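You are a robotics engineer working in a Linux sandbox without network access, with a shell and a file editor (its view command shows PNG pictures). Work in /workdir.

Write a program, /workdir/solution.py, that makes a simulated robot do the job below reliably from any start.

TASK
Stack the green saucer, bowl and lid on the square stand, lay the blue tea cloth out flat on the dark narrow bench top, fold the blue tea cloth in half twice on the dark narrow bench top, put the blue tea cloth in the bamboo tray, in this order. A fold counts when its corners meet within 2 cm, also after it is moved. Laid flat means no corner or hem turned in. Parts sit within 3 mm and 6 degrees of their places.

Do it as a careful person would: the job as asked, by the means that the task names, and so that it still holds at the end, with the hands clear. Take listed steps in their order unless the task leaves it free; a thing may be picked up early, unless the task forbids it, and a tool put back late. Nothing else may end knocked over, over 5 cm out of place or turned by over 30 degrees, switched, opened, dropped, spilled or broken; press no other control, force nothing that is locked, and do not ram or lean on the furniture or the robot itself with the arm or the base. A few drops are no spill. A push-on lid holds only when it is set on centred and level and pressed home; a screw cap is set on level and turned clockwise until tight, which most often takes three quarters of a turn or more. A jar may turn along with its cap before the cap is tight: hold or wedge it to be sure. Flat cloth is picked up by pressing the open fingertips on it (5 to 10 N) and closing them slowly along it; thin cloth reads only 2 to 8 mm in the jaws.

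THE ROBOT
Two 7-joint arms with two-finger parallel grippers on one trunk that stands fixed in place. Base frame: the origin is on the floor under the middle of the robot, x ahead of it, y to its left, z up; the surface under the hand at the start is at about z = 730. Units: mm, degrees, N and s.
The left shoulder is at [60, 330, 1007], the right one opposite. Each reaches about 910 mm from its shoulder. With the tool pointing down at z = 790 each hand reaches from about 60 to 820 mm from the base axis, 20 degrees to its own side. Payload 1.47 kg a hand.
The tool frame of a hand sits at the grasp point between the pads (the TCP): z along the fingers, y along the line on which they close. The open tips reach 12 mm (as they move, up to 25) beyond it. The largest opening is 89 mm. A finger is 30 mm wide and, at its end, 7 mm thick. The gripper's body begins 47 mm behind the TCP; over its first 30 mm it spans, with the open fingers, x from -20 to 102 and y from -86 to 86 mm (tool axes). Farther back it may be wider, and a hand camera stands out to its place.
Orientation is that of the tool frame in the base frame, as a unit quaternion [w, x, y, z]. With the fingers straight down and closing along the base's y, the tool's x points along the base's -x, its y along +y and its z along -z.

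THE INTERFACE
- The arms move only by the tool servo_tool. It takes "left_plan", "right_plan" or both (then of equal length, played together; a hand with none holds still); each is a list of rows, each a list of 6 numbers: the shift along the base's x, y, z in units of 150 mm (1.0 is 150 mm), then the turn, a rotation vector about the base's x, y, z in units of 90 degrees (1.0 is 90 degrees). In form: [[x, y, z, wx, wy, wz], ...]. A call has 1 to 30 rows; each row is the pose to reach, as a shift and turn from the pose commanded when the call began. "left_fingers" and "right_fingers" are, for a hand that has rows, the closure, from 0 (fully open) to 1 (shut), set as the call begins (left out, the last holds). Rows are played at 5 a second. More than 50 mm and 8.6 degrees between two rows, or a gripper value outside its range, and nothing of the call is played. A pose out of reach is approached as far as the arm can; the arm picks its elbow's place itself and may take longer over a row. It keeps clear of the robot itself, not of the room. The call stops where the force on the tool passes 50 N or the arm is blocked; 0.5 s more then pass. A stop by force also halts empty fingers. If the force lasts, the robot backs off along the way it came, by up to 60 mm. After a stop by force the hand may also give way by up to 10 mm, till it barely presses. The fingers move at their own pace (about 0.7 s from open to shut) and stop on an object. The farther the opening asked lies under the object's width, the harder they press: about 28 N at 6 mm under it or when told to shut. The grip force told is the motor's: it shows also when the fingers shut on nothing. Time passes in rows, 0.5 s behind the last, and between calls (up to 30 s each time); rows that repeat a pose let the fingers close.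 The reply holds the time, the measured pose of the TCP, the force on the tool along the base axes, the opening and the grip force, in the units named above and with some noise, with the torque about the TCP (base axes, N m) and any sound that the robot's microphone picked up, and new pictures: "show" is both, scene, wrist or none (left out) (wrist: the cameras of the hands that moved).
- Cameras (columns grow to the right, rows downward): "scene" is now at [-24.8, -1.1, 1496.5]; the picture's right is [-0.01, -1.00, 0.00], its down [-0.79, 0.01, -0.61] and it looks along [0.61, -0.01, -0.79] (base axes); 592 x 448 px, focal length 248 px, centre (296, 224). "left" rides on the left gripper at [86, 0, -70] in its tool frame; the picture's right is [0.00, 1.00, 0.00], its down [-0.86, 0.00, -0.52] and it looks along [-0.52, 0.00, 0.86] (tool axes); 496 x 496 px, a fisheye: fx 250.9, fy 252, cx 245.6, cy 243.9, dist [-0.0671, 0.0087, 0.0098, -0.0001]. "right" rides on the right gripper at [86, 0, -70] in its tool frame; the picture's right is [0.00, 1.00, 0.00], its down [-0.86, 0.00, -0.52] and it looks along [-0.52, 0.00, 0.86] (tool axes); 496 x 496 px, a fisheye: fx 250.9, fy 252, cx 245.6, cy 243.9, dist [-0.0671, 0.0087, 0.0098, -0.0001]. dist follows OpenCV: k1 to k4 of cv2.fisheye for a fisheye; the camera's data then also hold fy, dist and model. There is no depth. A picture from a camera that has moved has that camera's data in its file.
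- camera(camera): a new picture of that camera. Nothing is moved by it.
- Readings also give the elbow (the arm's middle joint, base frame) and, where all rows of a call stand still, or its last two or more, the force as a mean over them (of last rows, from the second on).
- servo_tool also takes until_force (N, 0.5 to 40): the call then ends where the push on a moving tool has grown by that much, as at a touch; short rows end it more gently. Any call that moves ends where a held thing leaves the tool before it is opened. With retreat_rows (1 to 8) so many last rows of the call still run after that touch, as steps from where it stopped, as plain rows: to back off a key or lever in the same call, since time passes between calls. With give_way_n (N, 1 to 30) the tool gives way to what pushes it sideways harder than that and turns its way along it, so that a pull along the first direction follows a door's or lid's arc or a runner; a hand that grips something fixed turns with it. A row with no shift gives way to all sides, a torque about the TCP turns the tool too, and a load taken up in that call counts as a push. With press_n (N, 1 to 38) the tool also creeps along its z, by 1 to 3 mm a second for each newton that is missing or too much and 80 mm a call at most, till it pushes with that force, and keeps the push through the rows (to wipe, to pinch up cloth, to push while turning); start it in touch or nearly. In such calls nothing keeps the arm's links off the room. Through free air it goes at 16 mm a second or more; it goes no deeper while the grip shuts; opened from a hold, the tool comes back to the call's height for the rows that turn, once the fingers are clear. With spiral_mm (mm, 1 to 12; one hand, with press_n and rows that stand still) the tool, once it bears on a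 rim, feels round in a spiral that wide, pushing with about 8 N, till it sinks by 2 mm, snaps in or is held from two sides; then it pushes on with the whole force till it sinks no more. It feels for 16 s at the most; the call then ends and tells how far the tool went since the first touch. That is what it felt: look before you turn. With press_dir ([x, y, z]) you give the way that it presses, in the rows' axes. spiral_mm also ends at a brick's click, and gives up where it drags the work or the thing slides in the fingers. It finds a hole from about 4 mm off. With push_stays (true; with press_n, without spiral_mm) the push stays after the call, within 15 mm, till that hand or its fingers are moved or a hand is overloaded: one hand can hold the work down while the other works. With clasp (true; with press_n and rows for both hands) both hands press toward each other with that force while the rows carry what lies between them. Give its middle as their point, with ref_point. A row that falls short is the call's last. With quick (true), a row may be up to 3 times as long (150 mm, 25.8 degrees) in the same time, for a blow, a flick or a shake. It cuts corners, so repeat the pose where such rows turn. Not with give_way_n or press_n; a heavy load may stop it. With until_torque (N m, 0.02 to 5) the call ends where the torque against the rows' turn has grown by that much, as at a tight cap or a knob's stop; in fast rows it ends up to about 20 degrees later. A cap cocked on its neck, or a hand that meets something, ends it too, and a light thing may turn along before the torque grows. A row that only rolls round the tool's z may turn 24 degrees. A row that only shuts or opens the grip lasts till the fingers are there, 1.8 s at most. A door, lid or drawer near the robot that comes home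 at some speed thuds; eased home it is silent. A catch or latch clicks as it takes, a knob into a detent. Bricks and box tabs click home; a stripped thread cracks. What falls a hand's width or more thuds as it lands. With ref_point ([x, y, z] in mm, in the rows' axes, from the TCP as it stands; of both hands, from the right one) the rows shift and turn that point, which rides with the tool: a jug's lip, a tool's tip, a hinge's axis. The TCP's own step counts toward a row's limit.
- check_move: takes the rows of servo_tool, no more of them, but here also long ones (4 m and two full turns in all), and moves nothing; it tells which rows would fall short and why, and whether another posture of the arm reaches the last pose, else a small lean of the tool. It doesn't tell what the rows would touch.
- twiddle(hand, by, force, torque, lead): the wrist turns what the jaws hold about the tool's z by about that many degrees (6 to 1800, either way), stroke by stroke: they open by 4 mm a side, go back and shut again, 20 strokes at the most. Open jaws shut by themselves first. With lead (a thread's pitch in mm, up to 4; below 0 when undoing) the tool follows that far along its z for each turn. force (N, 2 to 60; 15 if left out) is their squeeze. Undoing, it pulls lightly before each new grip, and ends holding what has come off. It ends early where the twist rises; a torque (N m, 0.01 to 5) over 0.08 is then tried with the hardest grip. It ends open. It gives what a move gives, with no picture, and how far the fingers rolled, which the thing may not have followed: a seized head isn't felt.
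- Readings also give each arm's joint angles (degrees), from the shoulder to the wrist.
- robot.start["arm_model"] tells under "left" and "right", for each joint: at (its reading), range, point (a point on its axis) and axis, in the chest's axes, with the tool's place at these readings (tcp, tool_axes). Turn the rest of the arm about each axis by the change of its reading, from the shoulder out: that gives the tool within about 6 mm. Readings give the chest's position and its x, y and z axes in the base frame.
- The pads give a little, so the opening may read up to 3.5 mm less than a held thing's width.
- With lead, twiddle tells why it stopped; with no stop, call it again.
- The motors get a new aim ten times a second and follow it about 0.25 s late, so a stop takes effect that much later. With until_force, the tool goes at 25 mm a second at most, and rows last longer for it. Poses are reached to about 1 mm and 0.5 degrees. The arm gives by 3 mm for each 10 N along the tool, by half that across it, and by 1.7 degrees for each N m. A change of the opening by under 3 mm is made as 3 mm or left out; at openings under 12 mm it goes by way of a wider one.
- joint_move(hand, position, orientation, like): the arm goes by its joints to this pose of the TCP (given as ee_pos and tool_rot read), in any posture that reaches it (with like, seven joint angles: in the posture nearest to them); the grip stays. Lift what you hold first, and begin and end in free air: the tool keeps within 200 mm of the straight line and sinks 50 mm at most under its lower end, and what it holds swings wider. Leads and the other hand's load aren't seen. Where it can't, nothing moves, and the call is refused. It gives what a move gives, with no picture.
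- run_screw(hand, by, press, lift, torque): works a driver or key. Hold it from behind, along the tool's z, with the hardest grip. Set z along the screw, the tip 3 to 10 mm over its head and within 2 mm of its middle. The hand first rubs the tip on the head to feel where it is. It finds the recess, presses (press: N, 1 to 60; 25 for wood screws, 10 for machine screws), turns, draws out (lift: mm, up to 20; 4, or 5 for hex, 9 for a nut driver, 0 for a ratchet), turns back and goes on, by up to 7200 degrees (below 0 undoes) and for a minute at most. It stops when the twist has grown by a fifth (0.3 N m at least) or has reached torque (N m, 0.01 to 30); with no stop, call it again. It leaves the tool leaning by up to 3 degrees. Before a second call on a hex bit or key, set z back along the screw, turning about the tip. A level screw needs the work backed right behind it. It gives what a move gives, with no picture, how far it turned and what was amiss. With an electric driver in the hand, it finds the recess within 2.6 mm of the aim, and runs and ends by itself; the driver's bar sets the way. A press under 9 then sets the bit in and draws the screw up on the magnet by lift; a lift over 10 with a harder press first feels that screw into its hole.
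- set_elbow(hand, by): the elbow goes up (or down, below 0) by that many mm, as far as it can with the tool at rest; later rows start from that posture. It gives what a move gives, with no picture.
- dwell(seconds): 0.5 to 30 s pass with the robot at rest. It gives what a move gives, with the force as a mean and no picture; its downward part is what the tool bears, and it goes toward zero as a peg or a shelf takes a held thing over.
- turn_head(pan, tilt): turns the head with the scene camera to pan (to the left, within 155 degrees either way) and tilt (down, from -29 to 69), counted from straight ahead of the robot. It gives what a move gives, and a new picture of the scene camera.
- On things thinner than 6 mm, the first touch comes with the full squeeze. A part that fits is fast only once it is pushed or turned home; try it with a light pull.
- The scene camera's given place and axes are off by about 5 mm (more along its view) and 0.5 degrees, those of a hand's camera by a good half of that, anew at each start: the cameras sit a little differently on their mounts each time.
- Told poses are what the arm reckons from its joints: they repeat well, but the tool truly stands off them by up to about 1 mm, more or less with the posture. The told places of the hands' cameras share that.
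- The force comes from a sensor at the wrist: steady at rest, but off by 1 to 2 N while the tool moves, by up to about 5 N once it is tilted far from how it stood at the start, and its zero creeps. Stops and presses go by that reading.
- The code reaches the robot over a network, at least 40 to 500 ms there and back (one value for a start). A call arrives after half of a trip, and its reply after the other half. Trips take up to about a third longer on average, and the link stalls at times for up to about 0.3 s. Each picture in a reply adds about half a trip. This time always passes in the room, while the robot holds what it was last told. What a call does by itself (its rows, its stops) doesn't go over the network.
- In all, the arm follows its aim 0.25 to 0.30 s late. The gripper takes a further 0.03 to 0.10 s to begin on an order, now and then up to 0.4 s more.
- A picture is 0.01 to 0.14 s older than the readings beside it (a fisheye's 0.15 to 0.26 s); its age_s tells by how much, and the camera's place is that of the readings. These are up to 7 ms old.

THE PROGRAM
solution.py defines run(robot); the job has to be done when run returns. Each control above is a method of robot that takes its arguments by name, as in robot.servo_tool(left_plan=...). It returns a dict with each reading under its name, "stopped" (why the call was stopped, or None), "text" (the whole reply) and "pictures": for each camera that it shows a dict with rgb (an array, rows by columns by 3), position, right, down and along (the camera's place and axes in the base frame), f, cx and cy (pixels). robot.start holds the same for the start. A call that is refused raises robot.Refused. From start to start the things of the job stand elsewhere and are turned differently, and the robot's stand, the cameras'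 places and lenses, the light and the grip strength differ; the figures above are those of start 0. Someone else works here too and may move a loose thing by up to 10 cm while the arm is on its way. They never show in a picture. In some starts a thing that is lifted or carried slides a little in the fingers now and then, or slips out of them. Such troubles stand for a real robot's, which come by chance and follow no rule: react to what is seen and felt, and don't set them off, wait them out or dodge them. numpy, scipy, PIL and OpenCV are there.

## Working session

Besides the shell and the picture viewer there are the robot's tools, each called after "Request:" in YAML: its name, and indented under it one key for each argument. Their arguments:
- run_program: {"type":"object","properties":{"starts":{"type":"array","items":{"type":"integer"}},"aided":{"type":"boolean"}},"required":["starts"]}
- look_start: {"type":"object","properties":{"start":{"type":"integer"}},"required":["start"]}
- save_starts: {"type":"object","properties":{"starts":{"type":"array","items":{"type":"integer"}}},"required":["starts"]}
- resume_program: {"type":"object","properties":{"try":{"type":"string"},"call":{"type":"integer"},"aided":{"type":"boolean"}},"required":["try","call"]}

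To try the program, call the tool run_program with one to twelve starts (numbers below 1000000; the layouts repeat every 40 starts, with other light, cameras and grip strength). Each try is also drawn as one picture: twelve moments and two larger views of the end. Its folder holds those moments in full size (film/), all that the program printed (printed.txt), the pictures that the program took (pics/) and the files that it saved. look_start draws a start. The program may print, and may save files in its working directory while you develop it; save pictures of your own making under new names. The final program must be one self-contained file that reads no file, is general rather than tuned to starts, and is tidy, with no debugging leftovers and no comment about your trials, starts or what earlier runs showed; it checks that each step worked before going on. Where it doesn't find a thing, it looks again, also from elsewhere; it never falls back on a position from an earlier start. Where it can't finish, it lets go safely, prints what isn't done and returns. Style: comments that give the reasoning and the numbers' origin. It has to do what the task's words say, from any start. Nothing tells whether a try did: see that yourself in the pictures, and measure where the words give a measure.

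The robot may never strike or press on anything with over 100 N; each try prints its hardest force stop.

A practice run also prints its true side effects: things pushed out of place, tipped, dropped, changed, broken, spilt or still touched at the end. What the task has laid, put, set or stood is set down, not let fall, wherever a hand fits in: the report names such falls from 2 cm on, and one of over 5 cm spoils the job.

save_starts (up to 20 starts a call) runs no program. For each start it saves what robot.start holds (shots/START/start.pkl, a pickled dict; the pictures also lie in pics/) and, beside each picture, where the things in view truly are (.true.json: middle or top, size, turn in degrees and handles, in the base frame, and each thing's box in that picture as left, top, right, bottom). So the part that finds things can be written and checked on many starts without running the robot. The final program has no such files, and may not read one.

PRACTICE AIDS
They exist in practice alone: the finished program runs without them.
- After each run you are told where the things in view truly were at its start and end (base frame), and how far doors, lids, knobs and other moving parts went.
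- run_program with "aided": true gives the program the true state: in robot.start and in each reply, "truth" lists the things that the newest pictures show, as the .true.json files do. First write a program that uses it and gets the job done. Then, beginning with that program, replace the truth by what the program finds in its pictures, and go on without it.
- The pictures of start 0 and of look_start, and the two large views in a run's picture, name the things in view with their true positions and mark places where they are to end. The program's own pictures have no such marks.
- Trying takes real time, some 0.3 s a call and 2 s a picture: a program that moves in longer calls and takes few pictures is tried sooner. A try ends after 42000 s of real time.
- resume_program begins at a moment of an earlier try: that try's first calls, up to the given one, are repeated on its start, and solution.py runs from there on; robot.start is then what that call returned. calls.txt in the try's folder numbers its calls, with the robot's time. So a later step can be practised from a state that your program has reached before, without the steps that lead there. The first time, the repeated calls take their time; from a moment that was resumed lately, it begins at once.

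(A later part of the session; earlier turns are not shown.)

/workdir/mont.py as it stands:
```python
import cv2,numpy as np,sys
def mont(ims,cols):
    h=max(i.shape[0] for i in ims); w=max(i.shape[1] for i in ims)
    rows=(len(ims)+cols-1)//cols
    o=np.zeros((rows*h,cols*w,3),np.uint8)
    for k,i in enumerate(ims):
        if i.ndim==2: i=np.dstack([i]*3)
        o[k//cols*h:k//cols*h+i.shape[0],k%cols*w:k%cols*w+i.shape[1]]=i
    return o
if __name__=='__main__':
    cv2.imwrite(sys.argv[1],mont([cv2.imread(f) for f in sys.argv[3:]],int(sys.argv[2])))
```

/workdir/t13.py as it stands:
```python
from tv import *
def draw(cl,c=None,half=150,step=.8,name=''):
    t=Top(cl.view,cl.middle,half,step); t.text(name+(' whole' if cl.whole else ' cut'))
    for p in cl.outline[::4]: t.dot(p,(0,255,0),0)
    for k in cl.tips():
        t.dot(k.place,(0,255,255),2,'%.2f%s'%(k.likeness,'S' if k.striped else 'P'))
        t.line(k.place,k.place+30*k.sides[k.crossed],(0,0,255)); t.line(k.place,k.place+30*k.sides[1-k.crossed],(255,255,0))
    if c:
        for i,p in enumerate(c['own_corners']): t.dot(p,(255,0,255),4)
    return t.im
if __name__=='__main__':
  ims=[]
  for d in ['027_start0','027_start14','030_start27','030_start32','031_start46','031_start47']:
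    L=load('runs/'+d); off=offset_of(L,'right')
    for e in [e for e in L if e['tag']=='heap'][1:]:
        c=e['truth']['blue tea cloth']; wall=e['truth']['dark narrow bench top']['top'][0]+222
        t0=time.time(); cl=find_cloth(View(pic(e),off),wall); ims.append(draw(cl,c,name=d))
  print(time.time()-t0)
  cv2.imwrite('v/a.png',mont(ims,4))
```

```bash
cd /workdir && cat src/d_cloth.py src/g_hands.py
```

```text
# ---------------------------------------------------------------- finding the cloth

CLOTH = 270.0
FLAT = CLOTH + 8        # the outline in a picture takes in the cloth's thickness and some blur
PITCH = CLOTH / 8       # of the white stripes; the first runs along one edge, so the opposite edge is plain


def line_through(points):
    """A line as a point and a direction."""
    return points.mean(0), np.linalg.svd(points - points.mean(0), full_matrices=False)[2][0]


def crossing(a, b):
    return a[0] + a[1] * np.linalg.lstsq(np.column_stack([a[1], -b[1]]), b[0] - a[0], rcond=None)[0][0]


class Corner(NamedTuple):
    """A tip of the cloth's outline."""
    place: np.ndarray
    sides: np.ndarray   # directions of the two sides, away from the tip: onward round the outline, and back
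    arc: float          # how far round the outline it lies
    likeness: float     # to a real corner, from 0 to 1; a fold can make a tip too
    crossed: int        # the side on which the stripes end
    striped: bool       # whether a stripe runs along the other side


class Cloth:
    """The cloth's outline, anticlockwise at 1 mm steps, as one picture shows it at height z."""

    def __init__(self, view, outline, z, whole):
        self.view, self.outline, self.z, self.whole = view, outline, z, whole
        self.middle = (outline.min(0) + outline.max(0)) / 2
        self.corners, self.dent = self.four_sides()
        near_right, far_right, far_left, near_left = self.corners
        self.depths = norm(np.array([far_left - near_left, far_right - near_right]))
        self.widths = norm(np.array([near_left - near_right, far_left - far_right]))
        self.yaw = bearing(far_left + far_right - near_left - near_right)

    def four_sides(self):
        """The four-sided figure that fits the outline, anticlockwise from its near right corner; and the
        farthest that it is from the outline, which a corner or a piece of hem turned in makes large."""
        centre, _, yaw = cv2.minAreaRect(self.outline.astype(np.float32))
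        axes = unit(wrap(yaw, 90) + np.array([0, 90])).T
        own = (self.outline - centre) @ axes.T
        own /= np.abs(own).max(0)
        lines = []
        for axis, way in ((0, -1), (1, -1), (0, 1), (1, 1)):
            run = self.outline[(way * own[:, axis] > np.abs(own[:, 1 - axis])) & (np.abs(own[:, 1 - axis]) < 0.8)]
            if len(run) < 20:
                return centre + 50 * unit(np.arange(225, 585, 90)).T, np.inf
            lines.append(line_through(run))
        corners = np.array([crossing(lines[i], lines[(i + 1) % 4]) for i in range(4)])
        border = np.linspace(corners, np.roll(corners, 1, 0), 30).reshape(-1, 1, 2)
        return corners, norm(border - self.outline).min(1).max()

    def measures(self, depth, width, within, dent):
        """Whether it is a rectangle of this size along x and y."""
        diagonals = norm(self.corners[:2] - self.corners[2:])
        return (self.whole and self.dent < dent and abs(diagonals[0] - diagonals[1]) < 2.5 * within
                and np.abs([self.depths - depth, self.widths - width]).max() < within)

    def shows_in(self, view):
        """Whether another picture has the cloth where this one has it."""
        along = np.gradient(self.outline, axis=0)
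        inward = along[:, ::-1] * [-1, 1]
        agree = []
        for way in (1, -1):
            points = at_height(self.outline + 12 * way * inward, self.z)
            points = points[view.sees(points)]
            agree += list((view.sample(view.red - view.blue, points) < 0.12) == (way > 0))
        return len(agree) < 40 or np.mean(agree) > 0.8

    def tips(self):
        """The outline's tips, each compared with the stripes of a real corner."""
        count = len(self.outline)
        onward, back = (np.roll(self.outline, shift, 0) - self.outline for shift in (-16, 16))
        angle = np.degrees(np.angle((back @ [1, 1j]) / (onward @ [1, 1j]))) % 360
        sharpest = (angle == ndimage.minimum_filter1d(angle, 33, mode="wrap")) & (angle < 150)
        tips = []
        for i in np.flatnonzero(sharpest):
            lines = [line_through(self.outline[(i + way * np.arange(4, 28)) % count]) for way in (1, -1)]
            sides = np.array([side * np.sign(side @ (point - self.outline[i])) for point, side in lines])
            opening = np.degrees(np.arccos(np.clip(sides[0] @ sides[1], -1, 1)))
            if 35 < opening < 140:
                place = crossing(*lines)
                likeness, crossed, striped = max((self.likeness(place, sides, crossed, striped), crossed, striped)
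                                                 for crossed in (0, 1) for striped in (False, True))
                squareness = np.exp(-((opening - 90) / 40) ** 2 - (norm(place - self.outline[i]) / 12) ** 2)
                tips.append(Corner(place, sides, i, max(likeness, 0) * squareness, crossed, striped))
        return tips

    def likeness(self, place, sides, crossed, striped):
        """Correlation of the pattern near a tip with one kind of corner, allowing for some crumpling."""
        u, v = np.meshgrid(np.arange(3.0, 48), np.arange(3.0, 26, 2))
        best = -1.0
        for skew in np.arange(-0.3, 0.31, 0.15):
            points = place + (u + skew * v * u / PITCH)[..., None] * sides[crossed] + v[..., None] * sides[1 - crossed]
            # In green the bench is as dark as the blue, so only a stripe is bright.
            white = self.view.sample(self.view.rgb[..., 1], at_height(points, self.z))
            for second in np.arange(-6, 4.1, 2) + (PITCH + 2.5 if striped else PITCH - 2.5):
                pattern = np.exp(-((u - second) / 4) ** 2) + striped * np.exp(-((u - 2.5) / 4) ** 2)
                best = max(best, np.corrcoef(white.ravel(), pattern.ravel())[0, 1])
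        return best


def find_cloth(view, wall, z=BENCH_Z + 1):
    """The largest blue patch with its white stripes, or None."""
    points, free = bench_points(view, wall, z, 1.0)
    warm, light = view.sample(view.red - view.blue, points), view.sample(view.light, points)
    blue = free & (warm < -0.12) & (view.sample(view.blue, points) > 0.1)
    brown = free & (warm > 0.18)
    if not (blue.any() and brown.any()):
        return None
    near_blue = ndimage.binary_dilation(blue, iterations=7)
    white = free & near_blue & (warm < 0.5 * np.median(warm[brown])) & (light > np.median(light[brown]) - 0.3)
    mask = ndimage.binary_opening(ndimage.binary_closing(blue | white, iterations=2), iterations=2)
    contours = cv2.findContours(mask.astype(np.uint8), cv2.RETR_EXTERNAL, cv2.CHAIN_APPROX_NONE)[0]
    cells = max(contours, key=cv2.contourArea, default=np.zeros((1, 1, 2), np.int32))
    if cv2.contourArea(cells) < 3000:
        return None
    rim = points[cells[:, 0, 1], cells[:, 0, 0]]
    whole = all(view.sees(rim + [*(5 * unit(angle)), 0]).all() for angle in (0, 90, 180, 270))
    rim = ndimage.gaussian_filter1d(rim[:, :2], 1.5, axis=0, mode="wrap")
    if cv2.contourArea(rim.astype(np.float32), oriented=True) < 0:
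        rim = rim[::-1]
    arc = np.cumsum(norm(rim - np.roll(rim, 1, 0)))
    steps = np.arange(arc[0], arc[-1])
    return Cloth(view, np.stack([np.interp(steps, arc, column) for column in rim.T], -1), z, whole)


# ---------------------------------------------------------------- handling the cloth

LAYING_YAW = {"left": 90.0, "right": -270.0}    # jaws along x, and both cameras on the side away from the stack


class Disturbed(Exception):
    """The cloth was moved, missed or lost in the middle of a step: it has to be looked at again."""


def apart(left, right):
    """The level distance between the two grippers' bodies at these poses."""
    body = np.array([(-22, -86), (102, -86), (115, 0), (102, 86), (-22, 86), (-50, 30), (-50, -30)], float)
    hulls = [(p[:2] + body @ axes_of(p)[:2, :2].T).astype(np.float32) for p in (left, right)]
    return -max(cv2.pointPolygonTest(a, tuple(map(float, point)), True) for a, b in (hulls, hulls[::-1]) for point in b)


def outside(points, thing, width):
    """How far the nearest of some points is outside a square thing."""
    own = (np.asarray(points)[..., :2] - thing.place[:2]) @ unit(thing.yaw + np.array([0, 90]))
    return np.abs(own).max(-1).min() - width / 2


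class ClothHands:
    """What the hands can do with the cloth."""

    def __init__(self, bench):
        self.bench = bench
        self.arms = bench.arms
        self.expected = None    # about where the cloth is

    def lane(self):
        """The y range that is free between the tray and the stand."""
        def half(thing, width):
            return width / 2 * np.abs(unit(thing.yaw)).sum()
        tray, stand = self.bench.tray, self.bench.stand
        return tray.place[1] + half(tray, TRAY_WIDTH), stand.place[1] - half(stand, STAND_WIDTH)

    def room(self, hand, p, gap):
        """Like Bench.room, for fingers that go down to the bench: they also have to miss the stand and the tray."""
        bench = self.bench
        tips = p[:2] + np.array([(x, y * (gap / 2 + 8)) for x in (-15, 15) for y in (-1, 1)]) @ axes_of(p)[:2, :2].T
        return min(bench.room(hand, p, gap), 8 + outside(tips, bench.stand, STAND_WIDTH),
                   8 + outside(tips, bench.tray, TRAY_WIDTH), 10 + tips[:, 0].min() - bench.edge)

    def aside(self, hand):
        """Take a hand out of the other's way and view."""
        here = self.arms.at[hand]
        if SIDE[hand] * here[1] < 350:
            xy = (np.clip(here[0], 380, 500), 400 * SIDE[hand])
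            low, high = yaw_range(hand, xy)
            self.bench.travel(hand, pose(xy, 940, np.clip(here[3], low + 10, high - 10)), z=900)

    def see(self, hand, z=BENCH_Z + 1, height=940):
        """The cloth's whole outline, seen from above."""
        bench = self.bench
        self.aside("right" if hand == "left" else "left")
        if self.expected is None:
            self.expected = np.array([bench.wall - 200, np.mean(self.lane())])
        for _ in range(3):
            cloth = find_cloth(bench.look(hand, self.expected, height, LAYING_YAW[hand]), bench.wall, z)
            if cloth is None:
                cloth = bench.search(hand, "cloth", lambda view: find_cloth(view, bench.wall, z))
            self.expected, height = cloth.middle, 950
            if cloth.whole:
                break
        dev_cloth(cloth)  # DEV
        return cloth

    def move(self, ways, **options):
        trouble = self.arms.move(ways, **options)
        if trouble:
            raise Disturbed(trouble)

    def follow(self, hands, stops, **options):
        """Move the hands in their planes of y through stops of (mm from the front edge, height, lean along x)."""
        at = self.arms.at
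        self.move({hand: [within_reach(hand, pose((self.bench.edge + x, at[hand][1]), BENCH_Z + z, at[hand][3], (lean, 0)))
                          for x, z, lean in stops] for hand in hands}, **options)

    def touch(self, cloth, poses, opening, force):
        """Bring the fingertips down on the cloth and press."""
        for hand, p in poses.items():
            if self.bench.travel(hand, within_reach(hand, raised(p, 110)), gap=opening):
                raise Disturbed("a hand did not get over the cloth")
        self.move({hand: [raised(p, 9)] for hand, p in poses.items()}, step=25, hold=1)
        if not cloth.shows_in(self.bench.picture(next(iter(poses)))):
            raise Disturbed("the cloth was moved")
        self.arms.stay(poses, 5, press_n=force)

    def slide(self, shifts, force):
        """Draw the cloth over the bench under the pressing fingertips, which grip it better than the bench does."""
        self.move({hand: [self.arms.at[hand] + [*shift, 0, 0, 0, 0]] for hand, shift in shifts.items()},
                  step=9, press_n=force)
        self.withdraw(shifts)

    def pinch(self, cloth, poses, opening, force, stages, rise):
        """Gather a pleat between the fingertips, closing by stages under pressure and wholly after a little rise."""
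        arms = self.arms
        self.touch(cloth, poses, opening, force)
        for gap in stages:
            arms.stay(poses, 4, press_n=force, gap=gap)
        arms.move({hand: [raised(arms.at[hand], rise)] for hand in poses}, hold=1)
        arms.stay(poses, 5 if stages[-1] else 1, gap=0)
        for hand in poses:
            arms.sync(hand)
        dev_state('pinched')  # DEV
        self.check_held(poses)

    def holds(self, hand):
        return 0.8 < self.arms.gap(hand) < 14

    def check_held(self, hands):
        if not all(self.holds(hand) for hand in hands):
            raise Disturbed("the fingers are empty")

    def withdraw(self, hands):
        at = self.arms.at
        self.arms.move({hand: [raised(at[hand], 40), within_reach(hand, raised(at[hand], 130))] for hand in hands}, step=25)

    def let_go(self):
        """After a mishap, set down on the bench whatever is still held, and raise the hands."""
        arms, bench = self.arms, self.bench
        lifted = [hand for hand in HANDS if self.holds(hand) and arms.at[hand][2] > BENCH_Z + 30]
        for hand in HANDS:
            if hand not in lifted[:1]:
                arms.stay([hand], 3, gap=40)
                if arms.at[hand][2] < bench.TRAVEL_Z:
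                    self.withdraw([hand])
                if lifted:
                    self.aside(hand)
        for hand in lifted[:1]:
            # Held by a corner it hangs as long as its diagonal; drawn along as it is lowered, it doesn't bunch.
            lane, yaw = np.mean(self.lane()), arms.at[hand][3]
            stops = [(arms.at[hand][:2], 330), ((bench.edge + 70, lane), 330), ((bench.edge + 270, lane), 25)]
            arms.go(hand, *[within_reach(hand, pose(xy, BENCH_Z + z, yaw)) for xy, z in stops], step=25)
            arms.stay([hand], 4, gap=40)
            self.withdraw([hand])
            self.expected = np.array([bench.edge + 170, lane])
```

```bash
cd /workdir && cat src/h_spread.py src/i_fold.py src/z_log.py dev/c6.py
```

```text
# ---------------------------------------------------------------- laying the cloth flat

class Grip(NamedTuple):
    """Where to pinch a corner, and the direction in which the hem to be held up leaves it."""
    place: np.ndarray
    hem: float


class Spreader:
    """Holds the cloth up by two neighbouring corners, draws it onto the bench over the front edge and smooths it.

    The edge straightens the hem that hangs free. If a grip was not at a real
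    corner, the cloth still ends more open than it was, and the next round does better.
    """

    ALONG = 17.0        # from the corner to the pinch along the hem: half a finger's width
    FLAP = 50.0         # from the hem to the pinch: long enough to be laid out and then pressed on
    OPENING = 36.0
    SPAN = CLOTH - 2 * ALONG - 3

    def __init__(self, hands):
        self.hands, self.bench, self.arms = hands, hands.bench, hands.arms

    def grip_at(self, corner, side):
        hem = corner.sides[side]
        inward = hem[::-1] * ([-1, 1] if side == 0 else [1, -1])
        along = self.ALONG + 2 + self.FLAP * max(corner.sides[0] @ corner.sides[1], 0)
        return Grip(corner.place + along * hem + (self.FLAP + 2) * inward, bearing(hem))

    def pairs(self, cloth):
        """Pairs of grips, each with a measure of how likely they are neighbouring corners."""
        tips = cloth.tips()
        for a in tips:
            for b in tips:
                span, arc = norm(a.place - b.place), (b.arc - a.arc) % len(cloth.outline)
                # The stripes cross the hem between a striped and a plain corner, and run along that between like ones.
                matching = (a.crossed == 0, b.crossed == 1) == (a.striped != b.striped,) * 2
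                if 130 < span < CLOTH + 25 and arc < len(cloth.outline) / 2 + 30:
                    worth = a.likeness + b.likeness + 0.3 * matching + 0.4 * np.exp(-((arc - CLOTH) / 50) ** 2) + span / 1000
                    yield worth, (self.grip_at(a, 0), self.grip_at(b, 1))

    def options(self, hand, grip):
        """The best few ways to take a grip: their worth, the pose, and the yaw at which the hem then runs along y."""
        end = (self.bench.edge + CLOTH - self.FLAP, np.mean(self.hands.lane()) + SIDE[hand] * self.SPAN / 2)
        turn = wrap(-90 * SIDE[hand] - grip.hem)
        found = []
        for square_on in (90 * SIDE[hand] - turn, 270 * SIDE[hand] - turn):
            for skew in (0, -10, 10, -20, 20):
                p = pose(grip.place, BENCH_Z, square_on + skew)
                room = min(self.hands.room(hand, p, self.OPENING),
                           self.bench.room(hand, pose(end, BENCH_Z + 20, p[3] + turn), self.OPENING))
                found.append((min(room - 10, 0) - 3 * norm(lean_to_reach(hand, p[:2])) - abs(skew) / 4, p, p[3] + turn))
        return sorted(found, key=lambda option: -option[0])[:6]

    def plan(self, grips):
        """The best way to take two grips: by how many mm it is too tight, its poses and its last yaws."""
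        if (grips[1].place - grips[0].place)[1] > -90:
            grips = grips[::-1]     # which brings the flap to the far side, as `lay` wants it
        left, right = (self.options(hand, grip) for hand, grip in zip(HANDS, grips))
        return min(((-a[0] - b[0] - min(apart(a[1], b[1]), 0), dict(zip(HANDS, (a[1], b[1]))), dict(zip(HANDS, (a[2], b[2]))))
                    for a in left for b in right), key=lambda plan: plan[0])

    def fetch(self, cloth):
        """Slide the cloth to the middle of the lane, where both hands have room."""
        hands = self.hands
        goal = np.array([self.bench.edge + 165, np.mean(hands.lane())])
        inner = cloth.outline.mean(0)
        hand = min(HANDS, key=lambda hand: norm(inner - SHOULDER[hand]))
        lean = lean_to_reach(hand, inner)
        yaw = self.bench.best_yaw(hand, lambda yaw: [pose(inner, BENCH_Z, yaw, lean)], 180 * SIDE[hand], gap=40)
        hands.aside("right" if hand == "left" else "left")
        hands.touch(cloth, {hand: pose(inner, BENCH_Z + 8, yaw, lean)}, 40, 4)
        hands.slide({hand: goal - cloth.middle}, 4)
        hands.expected = goal

    def hold_up(self, yaws):
        """Lift the pinched corners till the cloth hangs free, swing them into line with y and stretch the hem."""
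        hands, start, top = self.hands, dict(self.arms.at), BENCH_Z + CLOTH
        across, middle = (start["left"] - start["right"])[:2], (start["left"] + start["right"])[:2] / 2
        span, lane = min(norm(across), self.SPAN), np.mean(hands.lane())

        def line(share, x, z, span):
            heading = bearing(across) + share * wrap(90 - bearing(across))
            centre = np.array([x, middle[1] + share * (lane - middle[1])])
            return {hand: within_reach(hand, pose(centre + SIDE[hand] * span / 2 * unit(heading), z,
                                                  start[hand][3] + share * (yaws[hand] - start[hand][3]))) for hand in HANDS}

        x = min(middle[0], self.bench.edge + 150)
        stops = [line(0, middle[0], BENCH_Z + 100, span), line(0, x, top - 30, span)]
        stops += [line(share, x, top, span) for share in (0.33, 0.67, 1)]
        hands.move({hand: [stop[hand] for stop in stops] for hand in HANDS}, step=25, hold=1)
        # Points that are nearer to each other than two corners come taut sooner.
        self.arms.move({hand: [p] for hand, p in line(1, x, top, self.SPAN).items()}, step=2.5, until_force=3)
        dev_state('taut')  # DEV
        hands.check_held(HANDS)

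    def lay(self):
        hands, hanging = self.hands, CLOTH - self.FLAP
        hands.follow(HANDS, [(-15, hanging + 50, 0)], step=25, hold=3)
        hands.follow(HANDS, [(-15, hanging - 45, 0), (90, 115, 0), (hanging - 2, self.FLAP + 2, 0)], step=20)
        # Backing off a little as the flap comes down lays it out ahead; going on would roll it under.
        hands.follow(HANDS, [(hanging - 2, self.FLAP - 8, 0), (hanging - 22, 22, 0)], step=7, hold=1)
        self.arms.stay(HANDS, 4, gap=30)
        hands.withdraw(HANDS)
        hands.expected = np.array([self.bench.edge + 125, np.mean(hands.lane())])

    def smooth(self, cloth):
        """Draw out the pleat that `lay` leaves, by the far hem. The rest of the cloth's weight holds against it."""
        ahead, left = unit(cloth.yaw), unit(cloth.yaw + 90)
        poses, shifts = {}, {}
        for hand, corner, depth in zip(HANDS, cloth.corners[[2, 1]], cloth.depths):
            offsets = cloth.outline - corner
            hem = offsets[(np.abs(offsets @ left + SIDE[hand] * 24) < 10) & (offsets @ ahead > -40)]
            place = corner - SIDE[hand] * 24 * left + ((np.median(hem @ ahead) if len(hem) else 0) - 13) * ahead
            shifts[hand] = max(FLAT - depth + 4, 0) * ahead + 1.5 * SIDE[hand] * left
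            poses[hand] = pose(place, BENCH_Z, LAYING_YAW[hand] + cloth.yaw, lean_to_reach(hand, place + shifts[hand]))
        self.hands.touch(cloth, poses, 0, 3)
        self.hands.slide(shifts, 3)
        self.hands.expected = cloth.middle + np.mean(list(shifts.values()), axis=0) / 2

    def relay(self, cloth, turned):
        """Take the likeliest corners that the hands can get at, and lay the cloth anew."""
        def worth(pair):
            across = unit(bearing(pair[1][1].place - pair[1][0].place))[1]
            # The near pair would leave its flap on top. A pair that has just failed is left for a side's.
            return pair[0] - 0.6 * (across < -0.5) - 0.5 * (turned and across > 0.7)

        pairs = sorted(self.pairs(cloth), key=worth, reverse=True)[:4]
        plans = [(worth(pair), *self.plan(pair[1])) for pair in pairs]
        dprint('pairs', ' '.join('%.2f/%.0f' % p[:2] for p in plans))  # DEV
        off_middle = norm(cloth.middle - [self.bench.edge + 165, np.mean(self.hands.lane())]) > 45
        if off_middle and (not plans or plans[0][1] > 14):
            return self.fetch(cloth)
        _, tight, poses, yaws = max(plans, key=lambda plan: plan[0] - plan[1] / 30, default=(0, np.inf, 0, 0))
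        if tight > 25:
            return self.shake_out(cloth)
        dprint('  take', *(p[[0, 1, 3]].round() for p in poses.values()))  # DEV
        self.hands.pinch(cloth, poses, self.OPENING, 7, [0], 4)
        self.hold_up(yaws)
        self.lay()

    def shake_out(self, cloth):
        """Where two hands find no hold, lift the cloth by one tip and let it down again: that shows other corners."""
        options = [(tip.likeness + worth / 30, hand, p) for tip in cloth.tips() for side in (0, 1) for hand in HANDS
                   for worth, p, _ in self.options(hand, self.grip_at(tip, side))[:1] if worth > -15]
        if not options:
            return self.fetch(cloth)
        _, hand, p = max(options, key=lambda option: option[0])
        self.hands.aside("right" if hand == "left" else "left")
        self.hands.pinch(cloth, {hand: p}, self.OPENING, 7, [0], 4)
        self.hands.move({hand: [within_reach(hand, raised(self.arms.at[hand], 100))]}, step=25)
        self.hands.let_go()

    def spread(self):
        """Returns the cloth once it is seen to lie flat."""
        smoothings = lays = 0
        for _ in range(24):
            cloth = self.hands.see("left")
            if cloth.measures(FLAT, FLAT, within=8, dent=7.5):
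                return cloth
            pleated = (cloth.dent < 16 and np.abs(cloth.widths - FLAT).max() < 14 and abs(cloth.yaw) < 20
                       and 170 < cloth.depths.min() < FLAT - 5)
            try:
                if pleated and smoothings < 3:
                    smoothings += 1
                    self.smooth(cloth)
                else:
                    self.relay(cloth, turned=lays > 0 and cloth.dent < 30)
                    smoothings, lays = 0, lays + 1
            except Disturbed as trouble:
                print(f"Spreading the cloth: {trouble}; looking again.")
                self.hands.let_go()
        raise Failed("the cloth could not be laid flat")


# ---------------------------------------------------------------- folding and putting away

class Folder:
    """Folds the cloth by lifting it along the line of the fold, so that its own weight brings the halves together."""

    HALF = CLOTH / 2

    def __init__(self, hands):
        self.hands, self.bench, self.arms = hands, hands.bench, hands.arms

    def lay_doubled(self, hands):
        """Draw the hanging halves over the front edge and let go with the fingers trailing, so that the fold lies down."""
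        self.hands.follow(hands, [(-10, self.HALF + 30, 0)], step=20, hold=2)
        self.hands.follow(hands, [(-10, self.HALF - 48, 0), (50, 53, 0), (110, 30, -17), (172, 13, -35)], step=20, hold=1)
        dev_state('drawn')  # DEV
        self.arms.stay(hands, 3, gap=27)
        self.hands.follow(hands, [(200, 48, -35), (170, 130, 0)], step=30)

    def fold_once(self, cloth):
        near_right, far_right, far_left, near_left = cloth.corners
        ends = {"left": (near_left + far_left) / 2, "right": (near_right + far_right) / 2}
        across = bearing(ends["left"] - ends["right"])
        poses = {hand: pose(end - SIDE[hand] * 20 * unit(across), BENCH_Z, LAYING_YAW[hand] + across - 90)
                 for hand, end in ends.items()}
        span, lane = norm((poses["left"] - poses["right"])[:2]), np.mean(self.hands.lane())
        self.hands.pinch(cloth, poses, 36, 7, [0], 4)
        self.hands.move({hand: [raised(self.arms.at[hand], 100),
                                pose((cloth.middle[0] - 30, lane + SIDE[hand] * (span / 2 - 1)), BENCH_Z + self.HALF + 30, LAYING_YAW[hand])]
                         for hand in HANDS}, step=20, hold=1)
        dev_state('up')  # DEV
        self.hands.check_held(HANDS)
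        self.lay_doubled(HANDS)
        self.hands.expected = np.array([self.bench.edge + 115, lane])

    def fold_again(self, strip):
        hand, lane = "right", np.mean(self.hands.lane())
        near_right, far_right, far_left, near_left = strip.corners
        hems, crease = (near_left + near_right) / 2, (far_left + far_right) / 2
        across = bearing(near_left + far_left - near_right - far_right)
        # Toward the hems the two layers are loose; held there, they can't slide on each other.
        place = hems + 0.385 * (crease - hems)
        self.hands.aside("left")
        self.hands.pinch(strip, {hand: pose(place, BENCH_Z, across - 270)}, 60, 10, [36, 14], 8)
        top = raised(self.arms.at[hand], self.HALF + 25)
        self.hands.move({hand: [top, pose((top[0], lane), top[2], -90)]}, step=20, hold=1)
        dev_state('up')  # DEV
        self.hands.check_held([hand])
        self.lay_doubled([hand])
        self.hands.expected = np.array([self.bench.edge + 115, lane])

    def put_in_tray(self, packet):
        """Pinch a low pleat along the last fold and trail the packet over the tray's rim, which keeps its layers in place."""
        hand, hands, arms = "right", self.hands, self.arms
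        tray = self.bench.tray.place
        crease = (packet.corners[1] + packet.corners[2]) / 2
        yaw = bearing(packet.corners[2] - packet.corners[1]) - 90
        hands.pinch(packet, {hand: pose(crease - 15 * unit(yaw), BENCH_Z, yaw - 180)}, 42, 10, [27, 14], 5)
        start = arms.at[hand]
        rim = tray[1] + TRAY_WIDTH / 2
        # A quarter turn on a curve, so that the fold leads all the way.
        bend = [np.array([start[0], start[1]]), np.array([max(start[0], tray[0]) + 55, start[1]]),
                np.array([tray[0], (start[1] + rim) / 2]), np.array([tray[0], rim + 35])]
        curve = [pose(sum(w * p for w, p in zip(((1 - t) ** 3, 3 * t * (1 - t) ** 2, 3 * t * t * (1 - t), t ** 3), bend)),
                      BENCH_Z + 10, start[3] + min(1.3 * t, 1) * (-270 - start[3])) for t in np.linspace(0.1, 1, 10)]
        hands.move({hand: curve}, step=15)
        dev_state('curve')  # DEV
        hands.move({hand: [pose((tray[0], y), BENCH_Z + z, -270) for y, z in (
            (rim + 12, 24), (rim - 40, 24), (tray[1] + 5, 18), (tray[1] - 62, 12))]}, step=12, hold=1)
        dev_state('in')  # DEV
        hands.check_held([hand])
        # Opening under a light push spreads the pleat again.
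        arms.stay([hand], 4, gap=14)
        arms.stay([hand], 5, press_n=6)
        arms.stay([hand], 4, press_n=6, gap=46)
        hands.withdraw([hand])
        hands.expected = tray[:2]


# ================= development only =================
import pickle, time as _time
LOG = []
def truth(rep):
    t = rep.get('truth') or []
    if isinstance(t, dict): t = t.get('things', t)
    return {x['name']: x for x in t}
TRUE = {}
class Spy:
    def __init__(s, robot):
        s._r = robot; s.start = robot.start; s.Refused = robot.Refused; s.n = 0; s.state = dict(robot.start)
        TRUE.update(truth(robot.start))
    def __getattr__(s, name):
        f = getattr(s._r, name)
        def g(**kw):
            if BEN[0] is not None: STATES[s.n]=snapshot(BEN[0])
            rep = f(**kw); s.n += 1
            s.state.update({k: v for k, v in rep.items() if k != 'pictures'})
            TRUE.update(truth(rep))
            bad = [l for l in rep.get('text', '').split('\n') if 'out of reach' in l]
            if name != 'check_move' and (rep.get('stopped') or bad) and 'as was asked' not in str(rep.get('stopped')): dprint('   [%d] %s' % (s.n, str(rep.get('stopped') or bad[0])[:170]))
            if rep.get('pictures'):
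                LOG.append(dict(n=s.n, tag=TAG[0], pictures=rep['pictures'], truth=truth(rep), state={k: v for k, v in s.state.items() if k.startswith(('left_', 'right_', 'clock'))}))
            return rep
        return g
TAG = ['']
BEN=[None]; STATES={}
def snapshot(B):
    return dict(wall=B.wall,offset={h:list(v) for h,v in B.offset.items()},stand=B.stand and [list(B.stand.place),B.stand.yaw],tray=B.tray and [list(B.tray.place),B.tray.yaw],at={h:list(v) for h,v in B.arms.at.items()})
def save_log():
    if BEN[0] is not None: STATES[SPY[0].n]=snapshot(BEN[0])
    pickle.dump(LOG, open('log.pkl', 'wb')); pickle.dump(STATES, open('states.pkl','wb'))
NAME={'green saucer':'green saucer','bowl':'brewing bowl','lid':'brewing bowl lid'}
def _tr(part):
    t=TRUE.get(NAME[part.name]); return t and np.array(t['centre'],float)-[0,0,part.height/2]
def dev_pick(part,seen,support):
    t=_tr(part)
    if t is not None and (support<.6 or norm(seen-t)>2.5): dprint('   hover err',np.round(seen-t,1),'%.2f'%support)
_ST=[0]
def dev_stand(place,support):
    t=TRUE.get('square brewing stand')
    if t: _ST[0]=place[:2]-t['centre'][:2]
    if support<.35 or norm(np.atleast_1d(_ST[0]))>2: dprint('   stand err',np.round(_ST[0],1),'%.2f'%support)
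def dev_hand(part,foot,tilt,support,yaw,slid):
    t=_tr(part); o=''
    if t is not None:
        e=foot-t; e[:2]-=_ST[0]; o='rel err along %.1f across %.1f z %.1f'%(e[:2]@unit(yaw),e[:2]@unit(yaw+90),e[2])
    dprint('   HAND',part.name,o,'tilt %.1f %.2f'%(tilt,support),'slid',np.round(slid,1))

_DF=[None]
def dprint(*a):
    if _DF[0] is None: _DF[0]=open('dev.txt','w')
    print(*a,file=_DF[0],flush=True)
np.set_printoptions(precision=1,suppress=True,linewidth=200)
SPY=[None]
def tc(): return TRUE.get('blue tea cloth')
def dev_state(tag,extra=''):
    s=SPY[0].state; c=tc(); o=''
    if c:
        C=np.array(c['own_corners']); o=' '.join('%.0f,%.0f,%.0f'%(p[0],p[1],p[2]-730) for p in C)+' top%.0f op%.2f'%(c['top_z']-730,c['lies_open'])
        D=sorted(norm(C[i]-C[j]) for i in range(4) for j in range(i))
        if D[1]<60: o+=' PAIRS %.0f %.0f'%(D[0],D[1]) if D[5]>100 else ' SPREAD %.1f'%D[5]
    dprint(' #%d %-7s gap %.1f %.1f |'%(SPY[0].n,tag,s['left_finger_gap'],s['right_finger_gap']),o,extra)
def dev_cloth(cloth):
    LOG[-1]['offset']=cloth.view.place-np.array(cloth.view.picture['position']); LOG[-1]['see']=cloth.z
    dev_state('see'+('' if cloth.whole else '-cut'),'| d %.0f %.0f w %.0f %.0f dent %.1f'%(*cloth.depths,*cloth.widths,cloth.dent))
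def quick_survey(robot):
    robot=Spy(robot); SPY[0]=robot
    B=Bench(robot); TAG[0]='survey'; BEN[0]=B
    B.search_part=lambda p: None
    if STATE:
        robot.n=STATE['n']; B.wall=STATE['wall']; B.offset={h:np.array(v) for h,v in STATE['offset'].items()}
        B.stand,B.tray=(Square(np.array(STATE[k][0]),STATE[k][1]) for k in('stand','tray')); B.arms.at={h:np.array(v) for h,v in STATE['at'].items()}
    else: B.survey()
    B.parts={p:B.stand.place+[0,0,p.seat] for p in PARTS}
    dprint('edge %.0f'%B.edge,'offset',B.offset,'calls',robot.n); TAG[0]='cloth'
    return robot,B
def run(robot):
    t0=_time.time()
    robot,B=quick_survey(robot)
    try:
        H=ClothHands(B); F=Folder(H)
        cloth=Spreader(H).spread()
        F.fold_once(cloth)
        F.fold_again(H.see('left',733))
        F.put_in_tray(H.see('right',736,900))
        H.see('right',741,900)
    except (Failed,Disturbed) as e: print('FAILED',e)
    finally:
        save_log(); print(robot.n,'calls',round(_time.time()-t0))
```

```bash
cd /workdir && cat src/b_view.py src/e_bench.py; cat cv.py
```

```text
# ---------------------------------------------------------------- pictures

def tints(rgb):
    """Brightness, ln(R/G) and ln(B/G). Shade and exposure hardly change the two ratios."""
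    r, g, b = np.moveaxis(np.log(cv2.GaussianBlur(rgb, (0, 0), 1.0) + 4), -1, 0)
    return (r + g + b) / 3, r - g, b - g


def at_height(xy, z):
    xy = np.asarray(xy, float)
    return np.concatenate([xy, np.broadcast_to(np.asarray(z, float)[..., None], xy.shape[:-1] + (1,))], -1)


def grid(centre, half, step):
    """Points in rows along x and columns along y."""
    ticks = np.arange(-round(half / step), round(half / step) + 1) * step
    return np.stack(np.meshgrid(centre[0] + ticks, centre[1] + ticks, indexing="ij"), -1)


class View:
    """One picture of a hand's camera, with the place it was taken from.

    `offset` is how far the camera sits off its told place, along its own axes.
    """

    def __init__(self, picture, offset=(0.0, 0.0, 0.0)):
        self.picture = picture
        self.axes = np.array([picture["right"], picture["down"], picture["along"]], float)
        self.place = np.array(picture["position"], float) + np.asarray(offset) @ self.axes
        # The gripper's white body fills the foot of the picture and shows the colour cast.
        rgb = np.asarray(picture["rgb"], np.float32)
        white = np.median(rgb[440:470, 200:300].reshape(-1, 3), axis=0)
        self.rgb = rgb * (white.mean() / white)
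        self.light, self.red, self.blue = tints(self.rgb)
        # Edges as complex numbers: twice the normal's direction, and a size that levels off toward 1.
        # Wood's grain is mostly in the brightness, so a change of hue counts for more.
        slopes = [np.dot([1j, 1], np.stack(np.gradient(c), 1)) for c in (self.light, 2.5 * self.red, 2.5 * self.blue)]
        size = np.sqrt(sum(np.abs(s) ** 2 for s in slopes)) + 1e-6
        self.edges = sum(s ** 2 for s in slopes) / (size * (size + 0.06))

    def project(self, points):
        """Pixels (column, row) of base-frame points, by OpenCV's fisheye model."""
        pic = self.picture
        ray = (np.asarray(points, float) - self.place) @ self.axes.T
        across = np.maximum(norm(ray[..., :2]), 1e-9)
        angle = np.arctan2(across, ray[..., 2])
        bent = np.minimum(angle, 1.3)   # the polynomial means nothing outside the picture
        scale = angle * np.polyval([*pic["dist"][::-1], 1.0], bent ** 2) / across
        return np.stack([pic["cx"] + pic["f"] * ray[..., 0] * scale, pic["cy"] + pic["fy"] * ray[..., 1] * scale], -1)

    def sample(self, image, points):
        pixels = self.project(points)
        return ndimage.map_coordinates(image, [pixels[..., 1], pixels[..., 0]], order=1)

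    def sees(self, points):
        """Whether points lie within the lens's circle and above row 280, where the fingers begin."""
        pixels = self.project(points)
        return (norm(pixels - 246) < 262) & (pixels.min(-1) > 1) & (pixels[..., 0] < 494) & (pixels[..., 1] < 280)

    def support(self, outline, places):
        """How well an outline runs along the picture's edges, from -1 to 1, at each of these places."""
        points, tangents = outline
        points = np.asarray(places, float)[..., None, :] + points
        pixels = self.project(points)
        along = (self.project(points + tangents) - pixels) @ [1, 1j]
        edges = ndimage.map_coordinates(self.edges, [pixels[..., 1], pixels[..., 0]], order=1)
        return -np.real(edges * np.conj(along / np.abs(along)) ** 2).mean(-1)

    def fit(self, outline, near, within, depth=0.0):
        """The best place for an outline `within` so far of `near` (and `depth` in height), and its support."""
        step = max(norm(near - self.place) / 160, 1.1)    # a pixel and a half: finer than an edge is wide
        places = np.vstack([at_height(grid(near, within, step).reshape(-1, 2), near[2] + dz)
                            for dz in np.linspace(-depth, depth, 2 * int(depth / step) + 1)])
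        best = places[np.argmax(self.support(outline, places))]
        free = np.eye(3)[:3 if depth else 2]
        shift, support = climb(lambda s: self.support(outline, best + s @ free), np.full(len(free), step))
        return best + shift @ free, support

    def fit_tilted(self, outline, near):
        """Like `fit`, for a thing that may be tilted about its outline's middle: place, degrees of tilt, support."""
        middle = outline[0].mean(axis=0)

        def turned(tilt):
            turn = Rotation.from_rotvec([*tilt, 0], degrees=True)
            return turn.apply(outline[0] - middle) + middle, turn.apply(outline[1])

        best = near, 0.0, -1.0
        for tilt in [np.zeros(2), *(10 * unit(np.arange(0, 360, 60)).T)]:
            place = self.fit(turned(tilt), near, 10, depth=6)[0]
            change, support = climb(lambda c: self.support(turned(tilt + c[3:]), place + c[:3]), [1, 1, 1, 3, 3])
            if support > best[2] and abs(place[2] + change[2] - near[2]) < 12:
                best = place + change[:3], norm(tilt + change[3:]), support
            if support > 0.63:      # as good as a true fit gets
                break
        return best


def climb(score, steps):
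    """The change of some parameters, from zero, that gives the nearest peak of a score; and that peak."""
    simplex = np.vstack([np.zeros(len(steps)), np.diag(steps)])
    found = minimize(lambda change: -score(change), simplex[0], method="Nelder-Mead",
                     options={"initial_simplex": simplex, "xatol": 0.03, "fatol": 1e-4})
    return found.x, -found.fun


def circle(radius, z):
    """An outline: its points and their tangents."""
    angles = np.arange(0, 360, 6)
    return at_height(radius * unit(angles).T, z), at_height(unit(angles + 90).T, 0)


def square(width, yaw, z):
    sides = np.repeat(yaw + np.arange(0, 360, 90), 30)
    along = np.tile(np.linspace(-0.42, 0.42, 30), 4)    # short of the corners, which may be rounded
    return at_height(width * (unit(sides) / 2 + along * unit(sides + 90)).T, z), at_height(unit(sides + 90).T, 0)


def joined(*outlines):
    return tuple(np.concatenate(column) for column in zip(*outlines))


# ---------------------------------------------------------------- working over the bench

class Bench:
    """The arms, their cameras, and what has been found on the bench so far."""

    TRAVEL_Z = 850.0        # fingertips clear the finished stack (810) and the heap of cloth

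    def __init__(self, robot):
        self.robot = robot
        self.arms = Arms(robot)
        self.offset = {hand: np.zeros(3) for hand in HANDS}
        self.wall = np.inf
        self.stand = self.tray = None
        self.parts = {}

    @property
    def edge(self):
        return self.wall - BENCH_DEPTH

    # ---- keeping clear

    def room(self, hand, p, gap=MAX_GAP, ignore=None):
        """The least margin in mm that a pose leaves to the wall, the tea set and the ends of the arm's ranges."""
        finger = gap / 2
        hull = np.array([(x, side * y, z) for side in (-1, 1) for x, y, z in (
            (-15, finger + 8, 20), (15, finger + 8, 20), (0, finger + 22, -20),       # fingers
            (-20, 86, -47), (-20, 0, -47), (40, 86, -47), (102, 86, -47), (102, 0, -47),   # body
            (115, 30, -90), (-50, 30, -130))])                                        # camera, wrist
        points = tcp_of(p) + hull @ axes_of(p).T
        margins = [self.wall - points[:, 0].max()]
        for part, place in self.parts.items():
            if part is not ignore:
                margins.append(np.maximum(norm(points[:, :2] - place[:2]) - part.radius,
                                          points[:, 2] - place[2] - part.height).min())
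        low, high = yaw_range(hand, p[:2])
        # Three mm for a degree: the joint's end may be neared, the furniture may not.
        margins.append(20 + 3 * min(p[3] - low, high - p[3]))
        return min(margins)

    def best_yaw(self, hand, poses_at, liked, **options):
        """The yaw nearest to `liked` of those at which all of poses_at(yaw) have room."""
        def worth(yaw):
            return min(25, *(self.room(hand, p, **options) for p in poses_at(yaw))) - abs(yaw - liked) / 100
        return max(SIDE[hand] * np.arange(-40.0, 400.0, 5.0), key=worth)

    def travel(self, hand, target, z=TRAVEL_Z, **options):
        """Go to a pose at height z or above; the hand turns only where it is well off the wall."""
        here = self.arms.at[hand]
        z = max(z, min(here[2], target[2]))
        ends = [raised(p, max(z - p[2], 0)) for p in (here, target)]
        if abs(target[3] - here[3]) > 10:
            back = [p - [max(p[0] - self.wall + 150, 0), 0, 0, 0, 0, 0] for p in ends]
            ends[1:1] = back
        way = [within_reach(hand, p) for p in ends] + [target]
        trouble = self.arms.go(hand, *way, hold=1, **options)
        if trouble == "out of reach":
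            trouble = self.arms.go(hand, *way[-2:], hold=1)
        return trouble

    def park(self, hand):
        self.travel(hand, pose((360, 360 * SIDE[hand]), 980, 90 * SIDE[hand]), gap=MAX_GAP)

    # ---- looking

    def picture(self, hand):
        return View(self.robot.camera(camera=hand)["pictures"][hand], self.offset[hand])

    def look(self, hand, xy, z, yaw=None, ahead=10):
        """A picture of a place from fingertip height z. The view is freest 10 degrees ahead of straight down."""
        past = CAMERA[0] - np.tan(np.radians(ahead)) * (z + TIP - CAMERA[2] - BENCH_Z)

        def poses_at(yaw):
            return [within_reach(hand, pose(np.asarray(xy[:2]) + unit(yaw) * past, z, yaw))]

        yaw = self.best_yaw(hand, poses_at, self.arms.at[hand][3] if yaw is None else yaw)
        self.travel(hand, poses_at(yaw)[0])
        return self.picture(hand)

    def search(self, hand, name, find, near=None):
        """Look for a thing where it was, and then from above all along the hand's side of the bench."""
        lookouts = [(min(self.wall - 240, 660), SIDE[hand] * y) for y in (280, 420, 140, 0, 560)]
        for xy in ([] if near is None else [near]) + lookouts:
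            found = find(self.look(hand, xy, 940, 90 * SIDE[hand]))
            if found is not None:
                return found
        raise Failed(f"the {name} was not found")

    def calibrate(self, hand, thing, outline_at, z):
        """Measure the camera's offset on a square thing, and return where that is.

        From opposite yaws a sideways offset shifts the thing opposite ways, and
        an offset in height changes its size.
        """
        views, seen = [], []
        first = self.arms.at[hand][3]
        for yaw in sorted((90 * SIDE[hand], 270 * SIDE[hand]), key=lambda yaw: abs(yaw - first)):
            views.append(self.look(hand, thing.place, z, yaw))
            place, support = views[-1].fit(outline_at(thing.yaw), thing.place, 10, depth=9)
            if support < 0.4:
                return None
            seen.append(place - thing.place)
        terms = np.vstack([np.hstack([np.eye(3)[:, :2], -view.axes.T]) for view in views])
        solution = np.linalg.lstsq(terms, np.concatenate(seen), rcond=None)[0]
        self.offset[hand] = self.offset[hand] + solution[2:]
        return Square(thing.place + [solution[0], solution[1], 0], thing.yaw)

    def measure(self, hand, name, find, outline_at, z):
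        """Find a square thing and calibrate on it; start over if it is moved meanwhile."""
        for _ in range(3):
            thing = self.calibrate(hand, self.search(hand, name, lambda view: find(view, self.wall)), outline_at, z)
            if thing is not None:
                return thing
        raise Failed(f"the {name} could not be measured")

    def survey(self):
        """Bring the arms into a known posture and find the bench, the tray, the stand and the parts."""
        self.arms.move({hand: [pose((350, 280 * SIDE[hand]), 1000, self.arms.at[hand][3])] for hand in HANDS})
        for hand in HANDS:
            # Elbow up and wrist unflipped: from here the whole bench is reached without a change of posture.
            self.arms.settle_posture(hand, pose((380, 330 * SIDE[hand]), 1000, 90 * SIDE[hand]),
                                     like=[20, -20, -20, 120, -10, 75, -90])
        wall = find_wall(self.picture("left")) or find_wall(self.picture("right")) \
            or find_wall(self.look("left", (420, 150), 960))
        if wall is None:
            raise Failed("the bench was not found")
        self.wall = wall
        self.tray = self.measure("right", "tray", find_tray, tray_outline, 900)
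        self.wall = find_wall(self.picture("right")) or wall
        self.park("right")
        self.stand = self.measure("left", "stand", find_stand, stand_outline, 850)
        view = self.look("left", (self.wall - 240, self.stand.place[1] + 110), 940, 90)
        for part in PARTS:
            place = find_part(view, self.wall, part, self.stand.place)
            self.parts[part] = self.search_part(part) if place is None else place

    def search_part(self, part):
        return self.search("left", part.name, lambda view: find_part(view, self.wall, part, self.stand.place),
                           self.parts.get(part))
# python cv.py cols run_dirs... : top views of all cloth looks
from t13 import *
ims=[]
for d in sys.argv[2:]:
    for e in load(d):
        if 'see' not in e: continue
        p=dict(pic(e)); p['position']=np.array(p['position'])+e['offset']
        wall=e['truth']['dark narrow bench top']['top'][0]+222 if 'dark narrow bench top' in e['truth'] else wall
        cl=find_cloth(View(p),wall,e['see']); ims.append(draw(cl,e['truth'].get('blue tea cloth'),170,340/(1560/int(sys.argv[1])),d[5:].replace('_start',':')+' #%d'%e['n']))
cv2.imwrite('v/a.png',mont(ims,int(sys.argv[1])))
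```

```bash
cd /workdir && ls runs | tail -8 && ls runs/041_start5 runs/041_start5/film | head -40 && cat runs/041_start5/dev.txt | head -30; cat t13.py | head -40; cat last.sh
```

```text
037_start5
038_start5
039_start1
039_start5
040_start1
040_start5
041_start4
041_start5
runs/041_start5:
calls.txt
dev.txt
film
film.png
log.pkl
pics
printed.txt
solution.py
states.pkl

runs/041_start5/film:
00_0s.png
01_19s.png
02_40s.png
03_60s.png
04_82s.png
05_106s.png
06_126s.png
07_149s.png
08_177s.png
09_211s.png
10_249s.png
11_282s.png
edge 301 offset {'left': array([ 0.4, -1.7, -2.7]), 'right': array([ 1.8,  1.9, -2.4])} calls 24
 #26 see     gap 89.0 89.0 | 526,-46,3 513,74,1 614,91,1 568,-135,1 top60 op0.35 | d 177 160 w 239 111 dent 28.3
pairs 2.71/5 1.74/36 1.35/-0 1.18/-0
  take [580.  53. 298.] [ 556.  -82. -317.]
 #36 pinched gap 1.9 1.9 | 534,-52,1 512,74,1 586,85,3 559,-130,1 top60 op0.32 
 #38 taut    gap 1.9 1.9 | 458,-140,63 428,113,68 463,137,250 461,-139,228 top281 op0.11 
 #47 see     gap 30.1 30.1 | 329,-150,4 328,119,2 526,133,1 536,-137,1 top23 op0.73 | d 211 206 w 273 282 dent 7.6
 #57 see     gap 0.0 0.0 | 331,-149,4 328,119,2 595,139,1 601,-135,1 top10 op0.97 | d 281 270 w 274 281 dent 6.2
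 #67 see     gap 0.0 0.0 | 335,-152,4 329,118,2 594,140,1 611,-135,1 top7 op0.98 | d 277 278 w 276 280 dent 4.3
 #75 pinched gap 1.9 1.9 | 352,-154,3 344,119,2 580,141,1 595,-136,1 top15 op0.88 
 #76 up      gap 1.9 1.9 | 431,-144,41 437,126,44 449,139,45 436,-136,40 top179 op0.08 PAIRS 9 18 
 #78 drawn   gap 1.9 1.9 | 351,-145,5 354,126,3 355,140,1 350,-138,3 top24 op0.50 PAIRS 7 14 
 #83 see     gap 26.9 26.9 | 351,-145,5 354,126,3 355,140,1 350,-137,3 top9 op0.51 PAIRS 8 14 | d 141 142 w 287 277 dent 6.1
 #92 pinched gap 26.9 10.2 | 351,-123,5 354,109,3 357,126,1 350,-117,3 top31 op0.44 PAIRS 6 17 
 #93 up      gap 26.9 9.3 | 407,-51,42 388,-45,54 356,113,1 477,-58,3 top181 op0.18 
 #95 drawn   gap 26.9 9.6 | 355,-45,1 368,-57,1 267,1,-34 455,-2,1 top45 op0.30 
 #100 see     gap 26.9 26.2 | 355,-46,1 367,-58,1 268,1,-36 454,-2,2 top44 op0.31 | d 163 201 w 108 151 dent 21.3
 #108 pinched gap 26.9 3.8 | 368,-59,1 382,-70,1 276,4,-35 456,-9,0 top38 op0.29 
 #109 curve   gap 26.9 1.9 | 439,-24,1 429,-39,1 471,87,1 493,-107,1 top39 op0.29 
 #110 in      gap 26.9 1.9 | 437,-225,1 428,-239,26 476,-106,1 504,-249,3 top45 op0.29 
 #116 see     gap 26.9 46.1 | 433,-222,1 425,-240,6 465,-115,1 504,-249,3 top42 op0.32 | d 170 132 w 217 150 dent 31.3
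from tv import *
def draw(cl,c=None,half=150,step=.8,name=''):
    t=Top(cl.view,cl.middle,half,step); t.text(name+(' whole' if cl.whole else ' cut'))
    for p in cl.outline[::4]: t.dot(p,(0,255,0),0)
    for k in cl.tips():
        t.dot(k.place,(0,255,255),2,'%.2f%s'%(k.likeness,'S' if k.striped else 'P'))
        t.line(k.place,k.place+30*k.sides[k.crossed],(0,0,255)); t.line(k.place,k.place+30*k.sides[1-k.crossed],(255,255,0))
    if c:
        for i,p in enumerate(c['own_corners']): t.dot(p,(255,0,255),4)
    return t.im
if __name__=='__main__':
  ims=[]
  for d in ['027_start0','027_start14','030_start27','030_start32','031_start46','031_start47']:
    L=load('runs/'+d); off=offset_of(L,'right')
    for e in [e for e in L if e['tag']=='heap'][1:]:
        c=e['truth']['blue tea cloth']; wall=e['truth']['dark narrow bench top']['top'][0]+222
        t0=time.time(); cl=find_cloth(View(pic(e),off),wall); ims.append(draw(cl,c,name=d))
  print(time.time()-t0)
  cv2.imwrite('v/a.png',mont(ims,4))
#!/bin/bash
# montage of the last N pictures of the newest run: last.sh N cols
d=$(ls -d runs/*_start* | sort -V | tail -1)
python3 mont.py v/a.png ${2:-3} $(ls $d/pics/*.png | tail -${1:-9})
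echo $d
```

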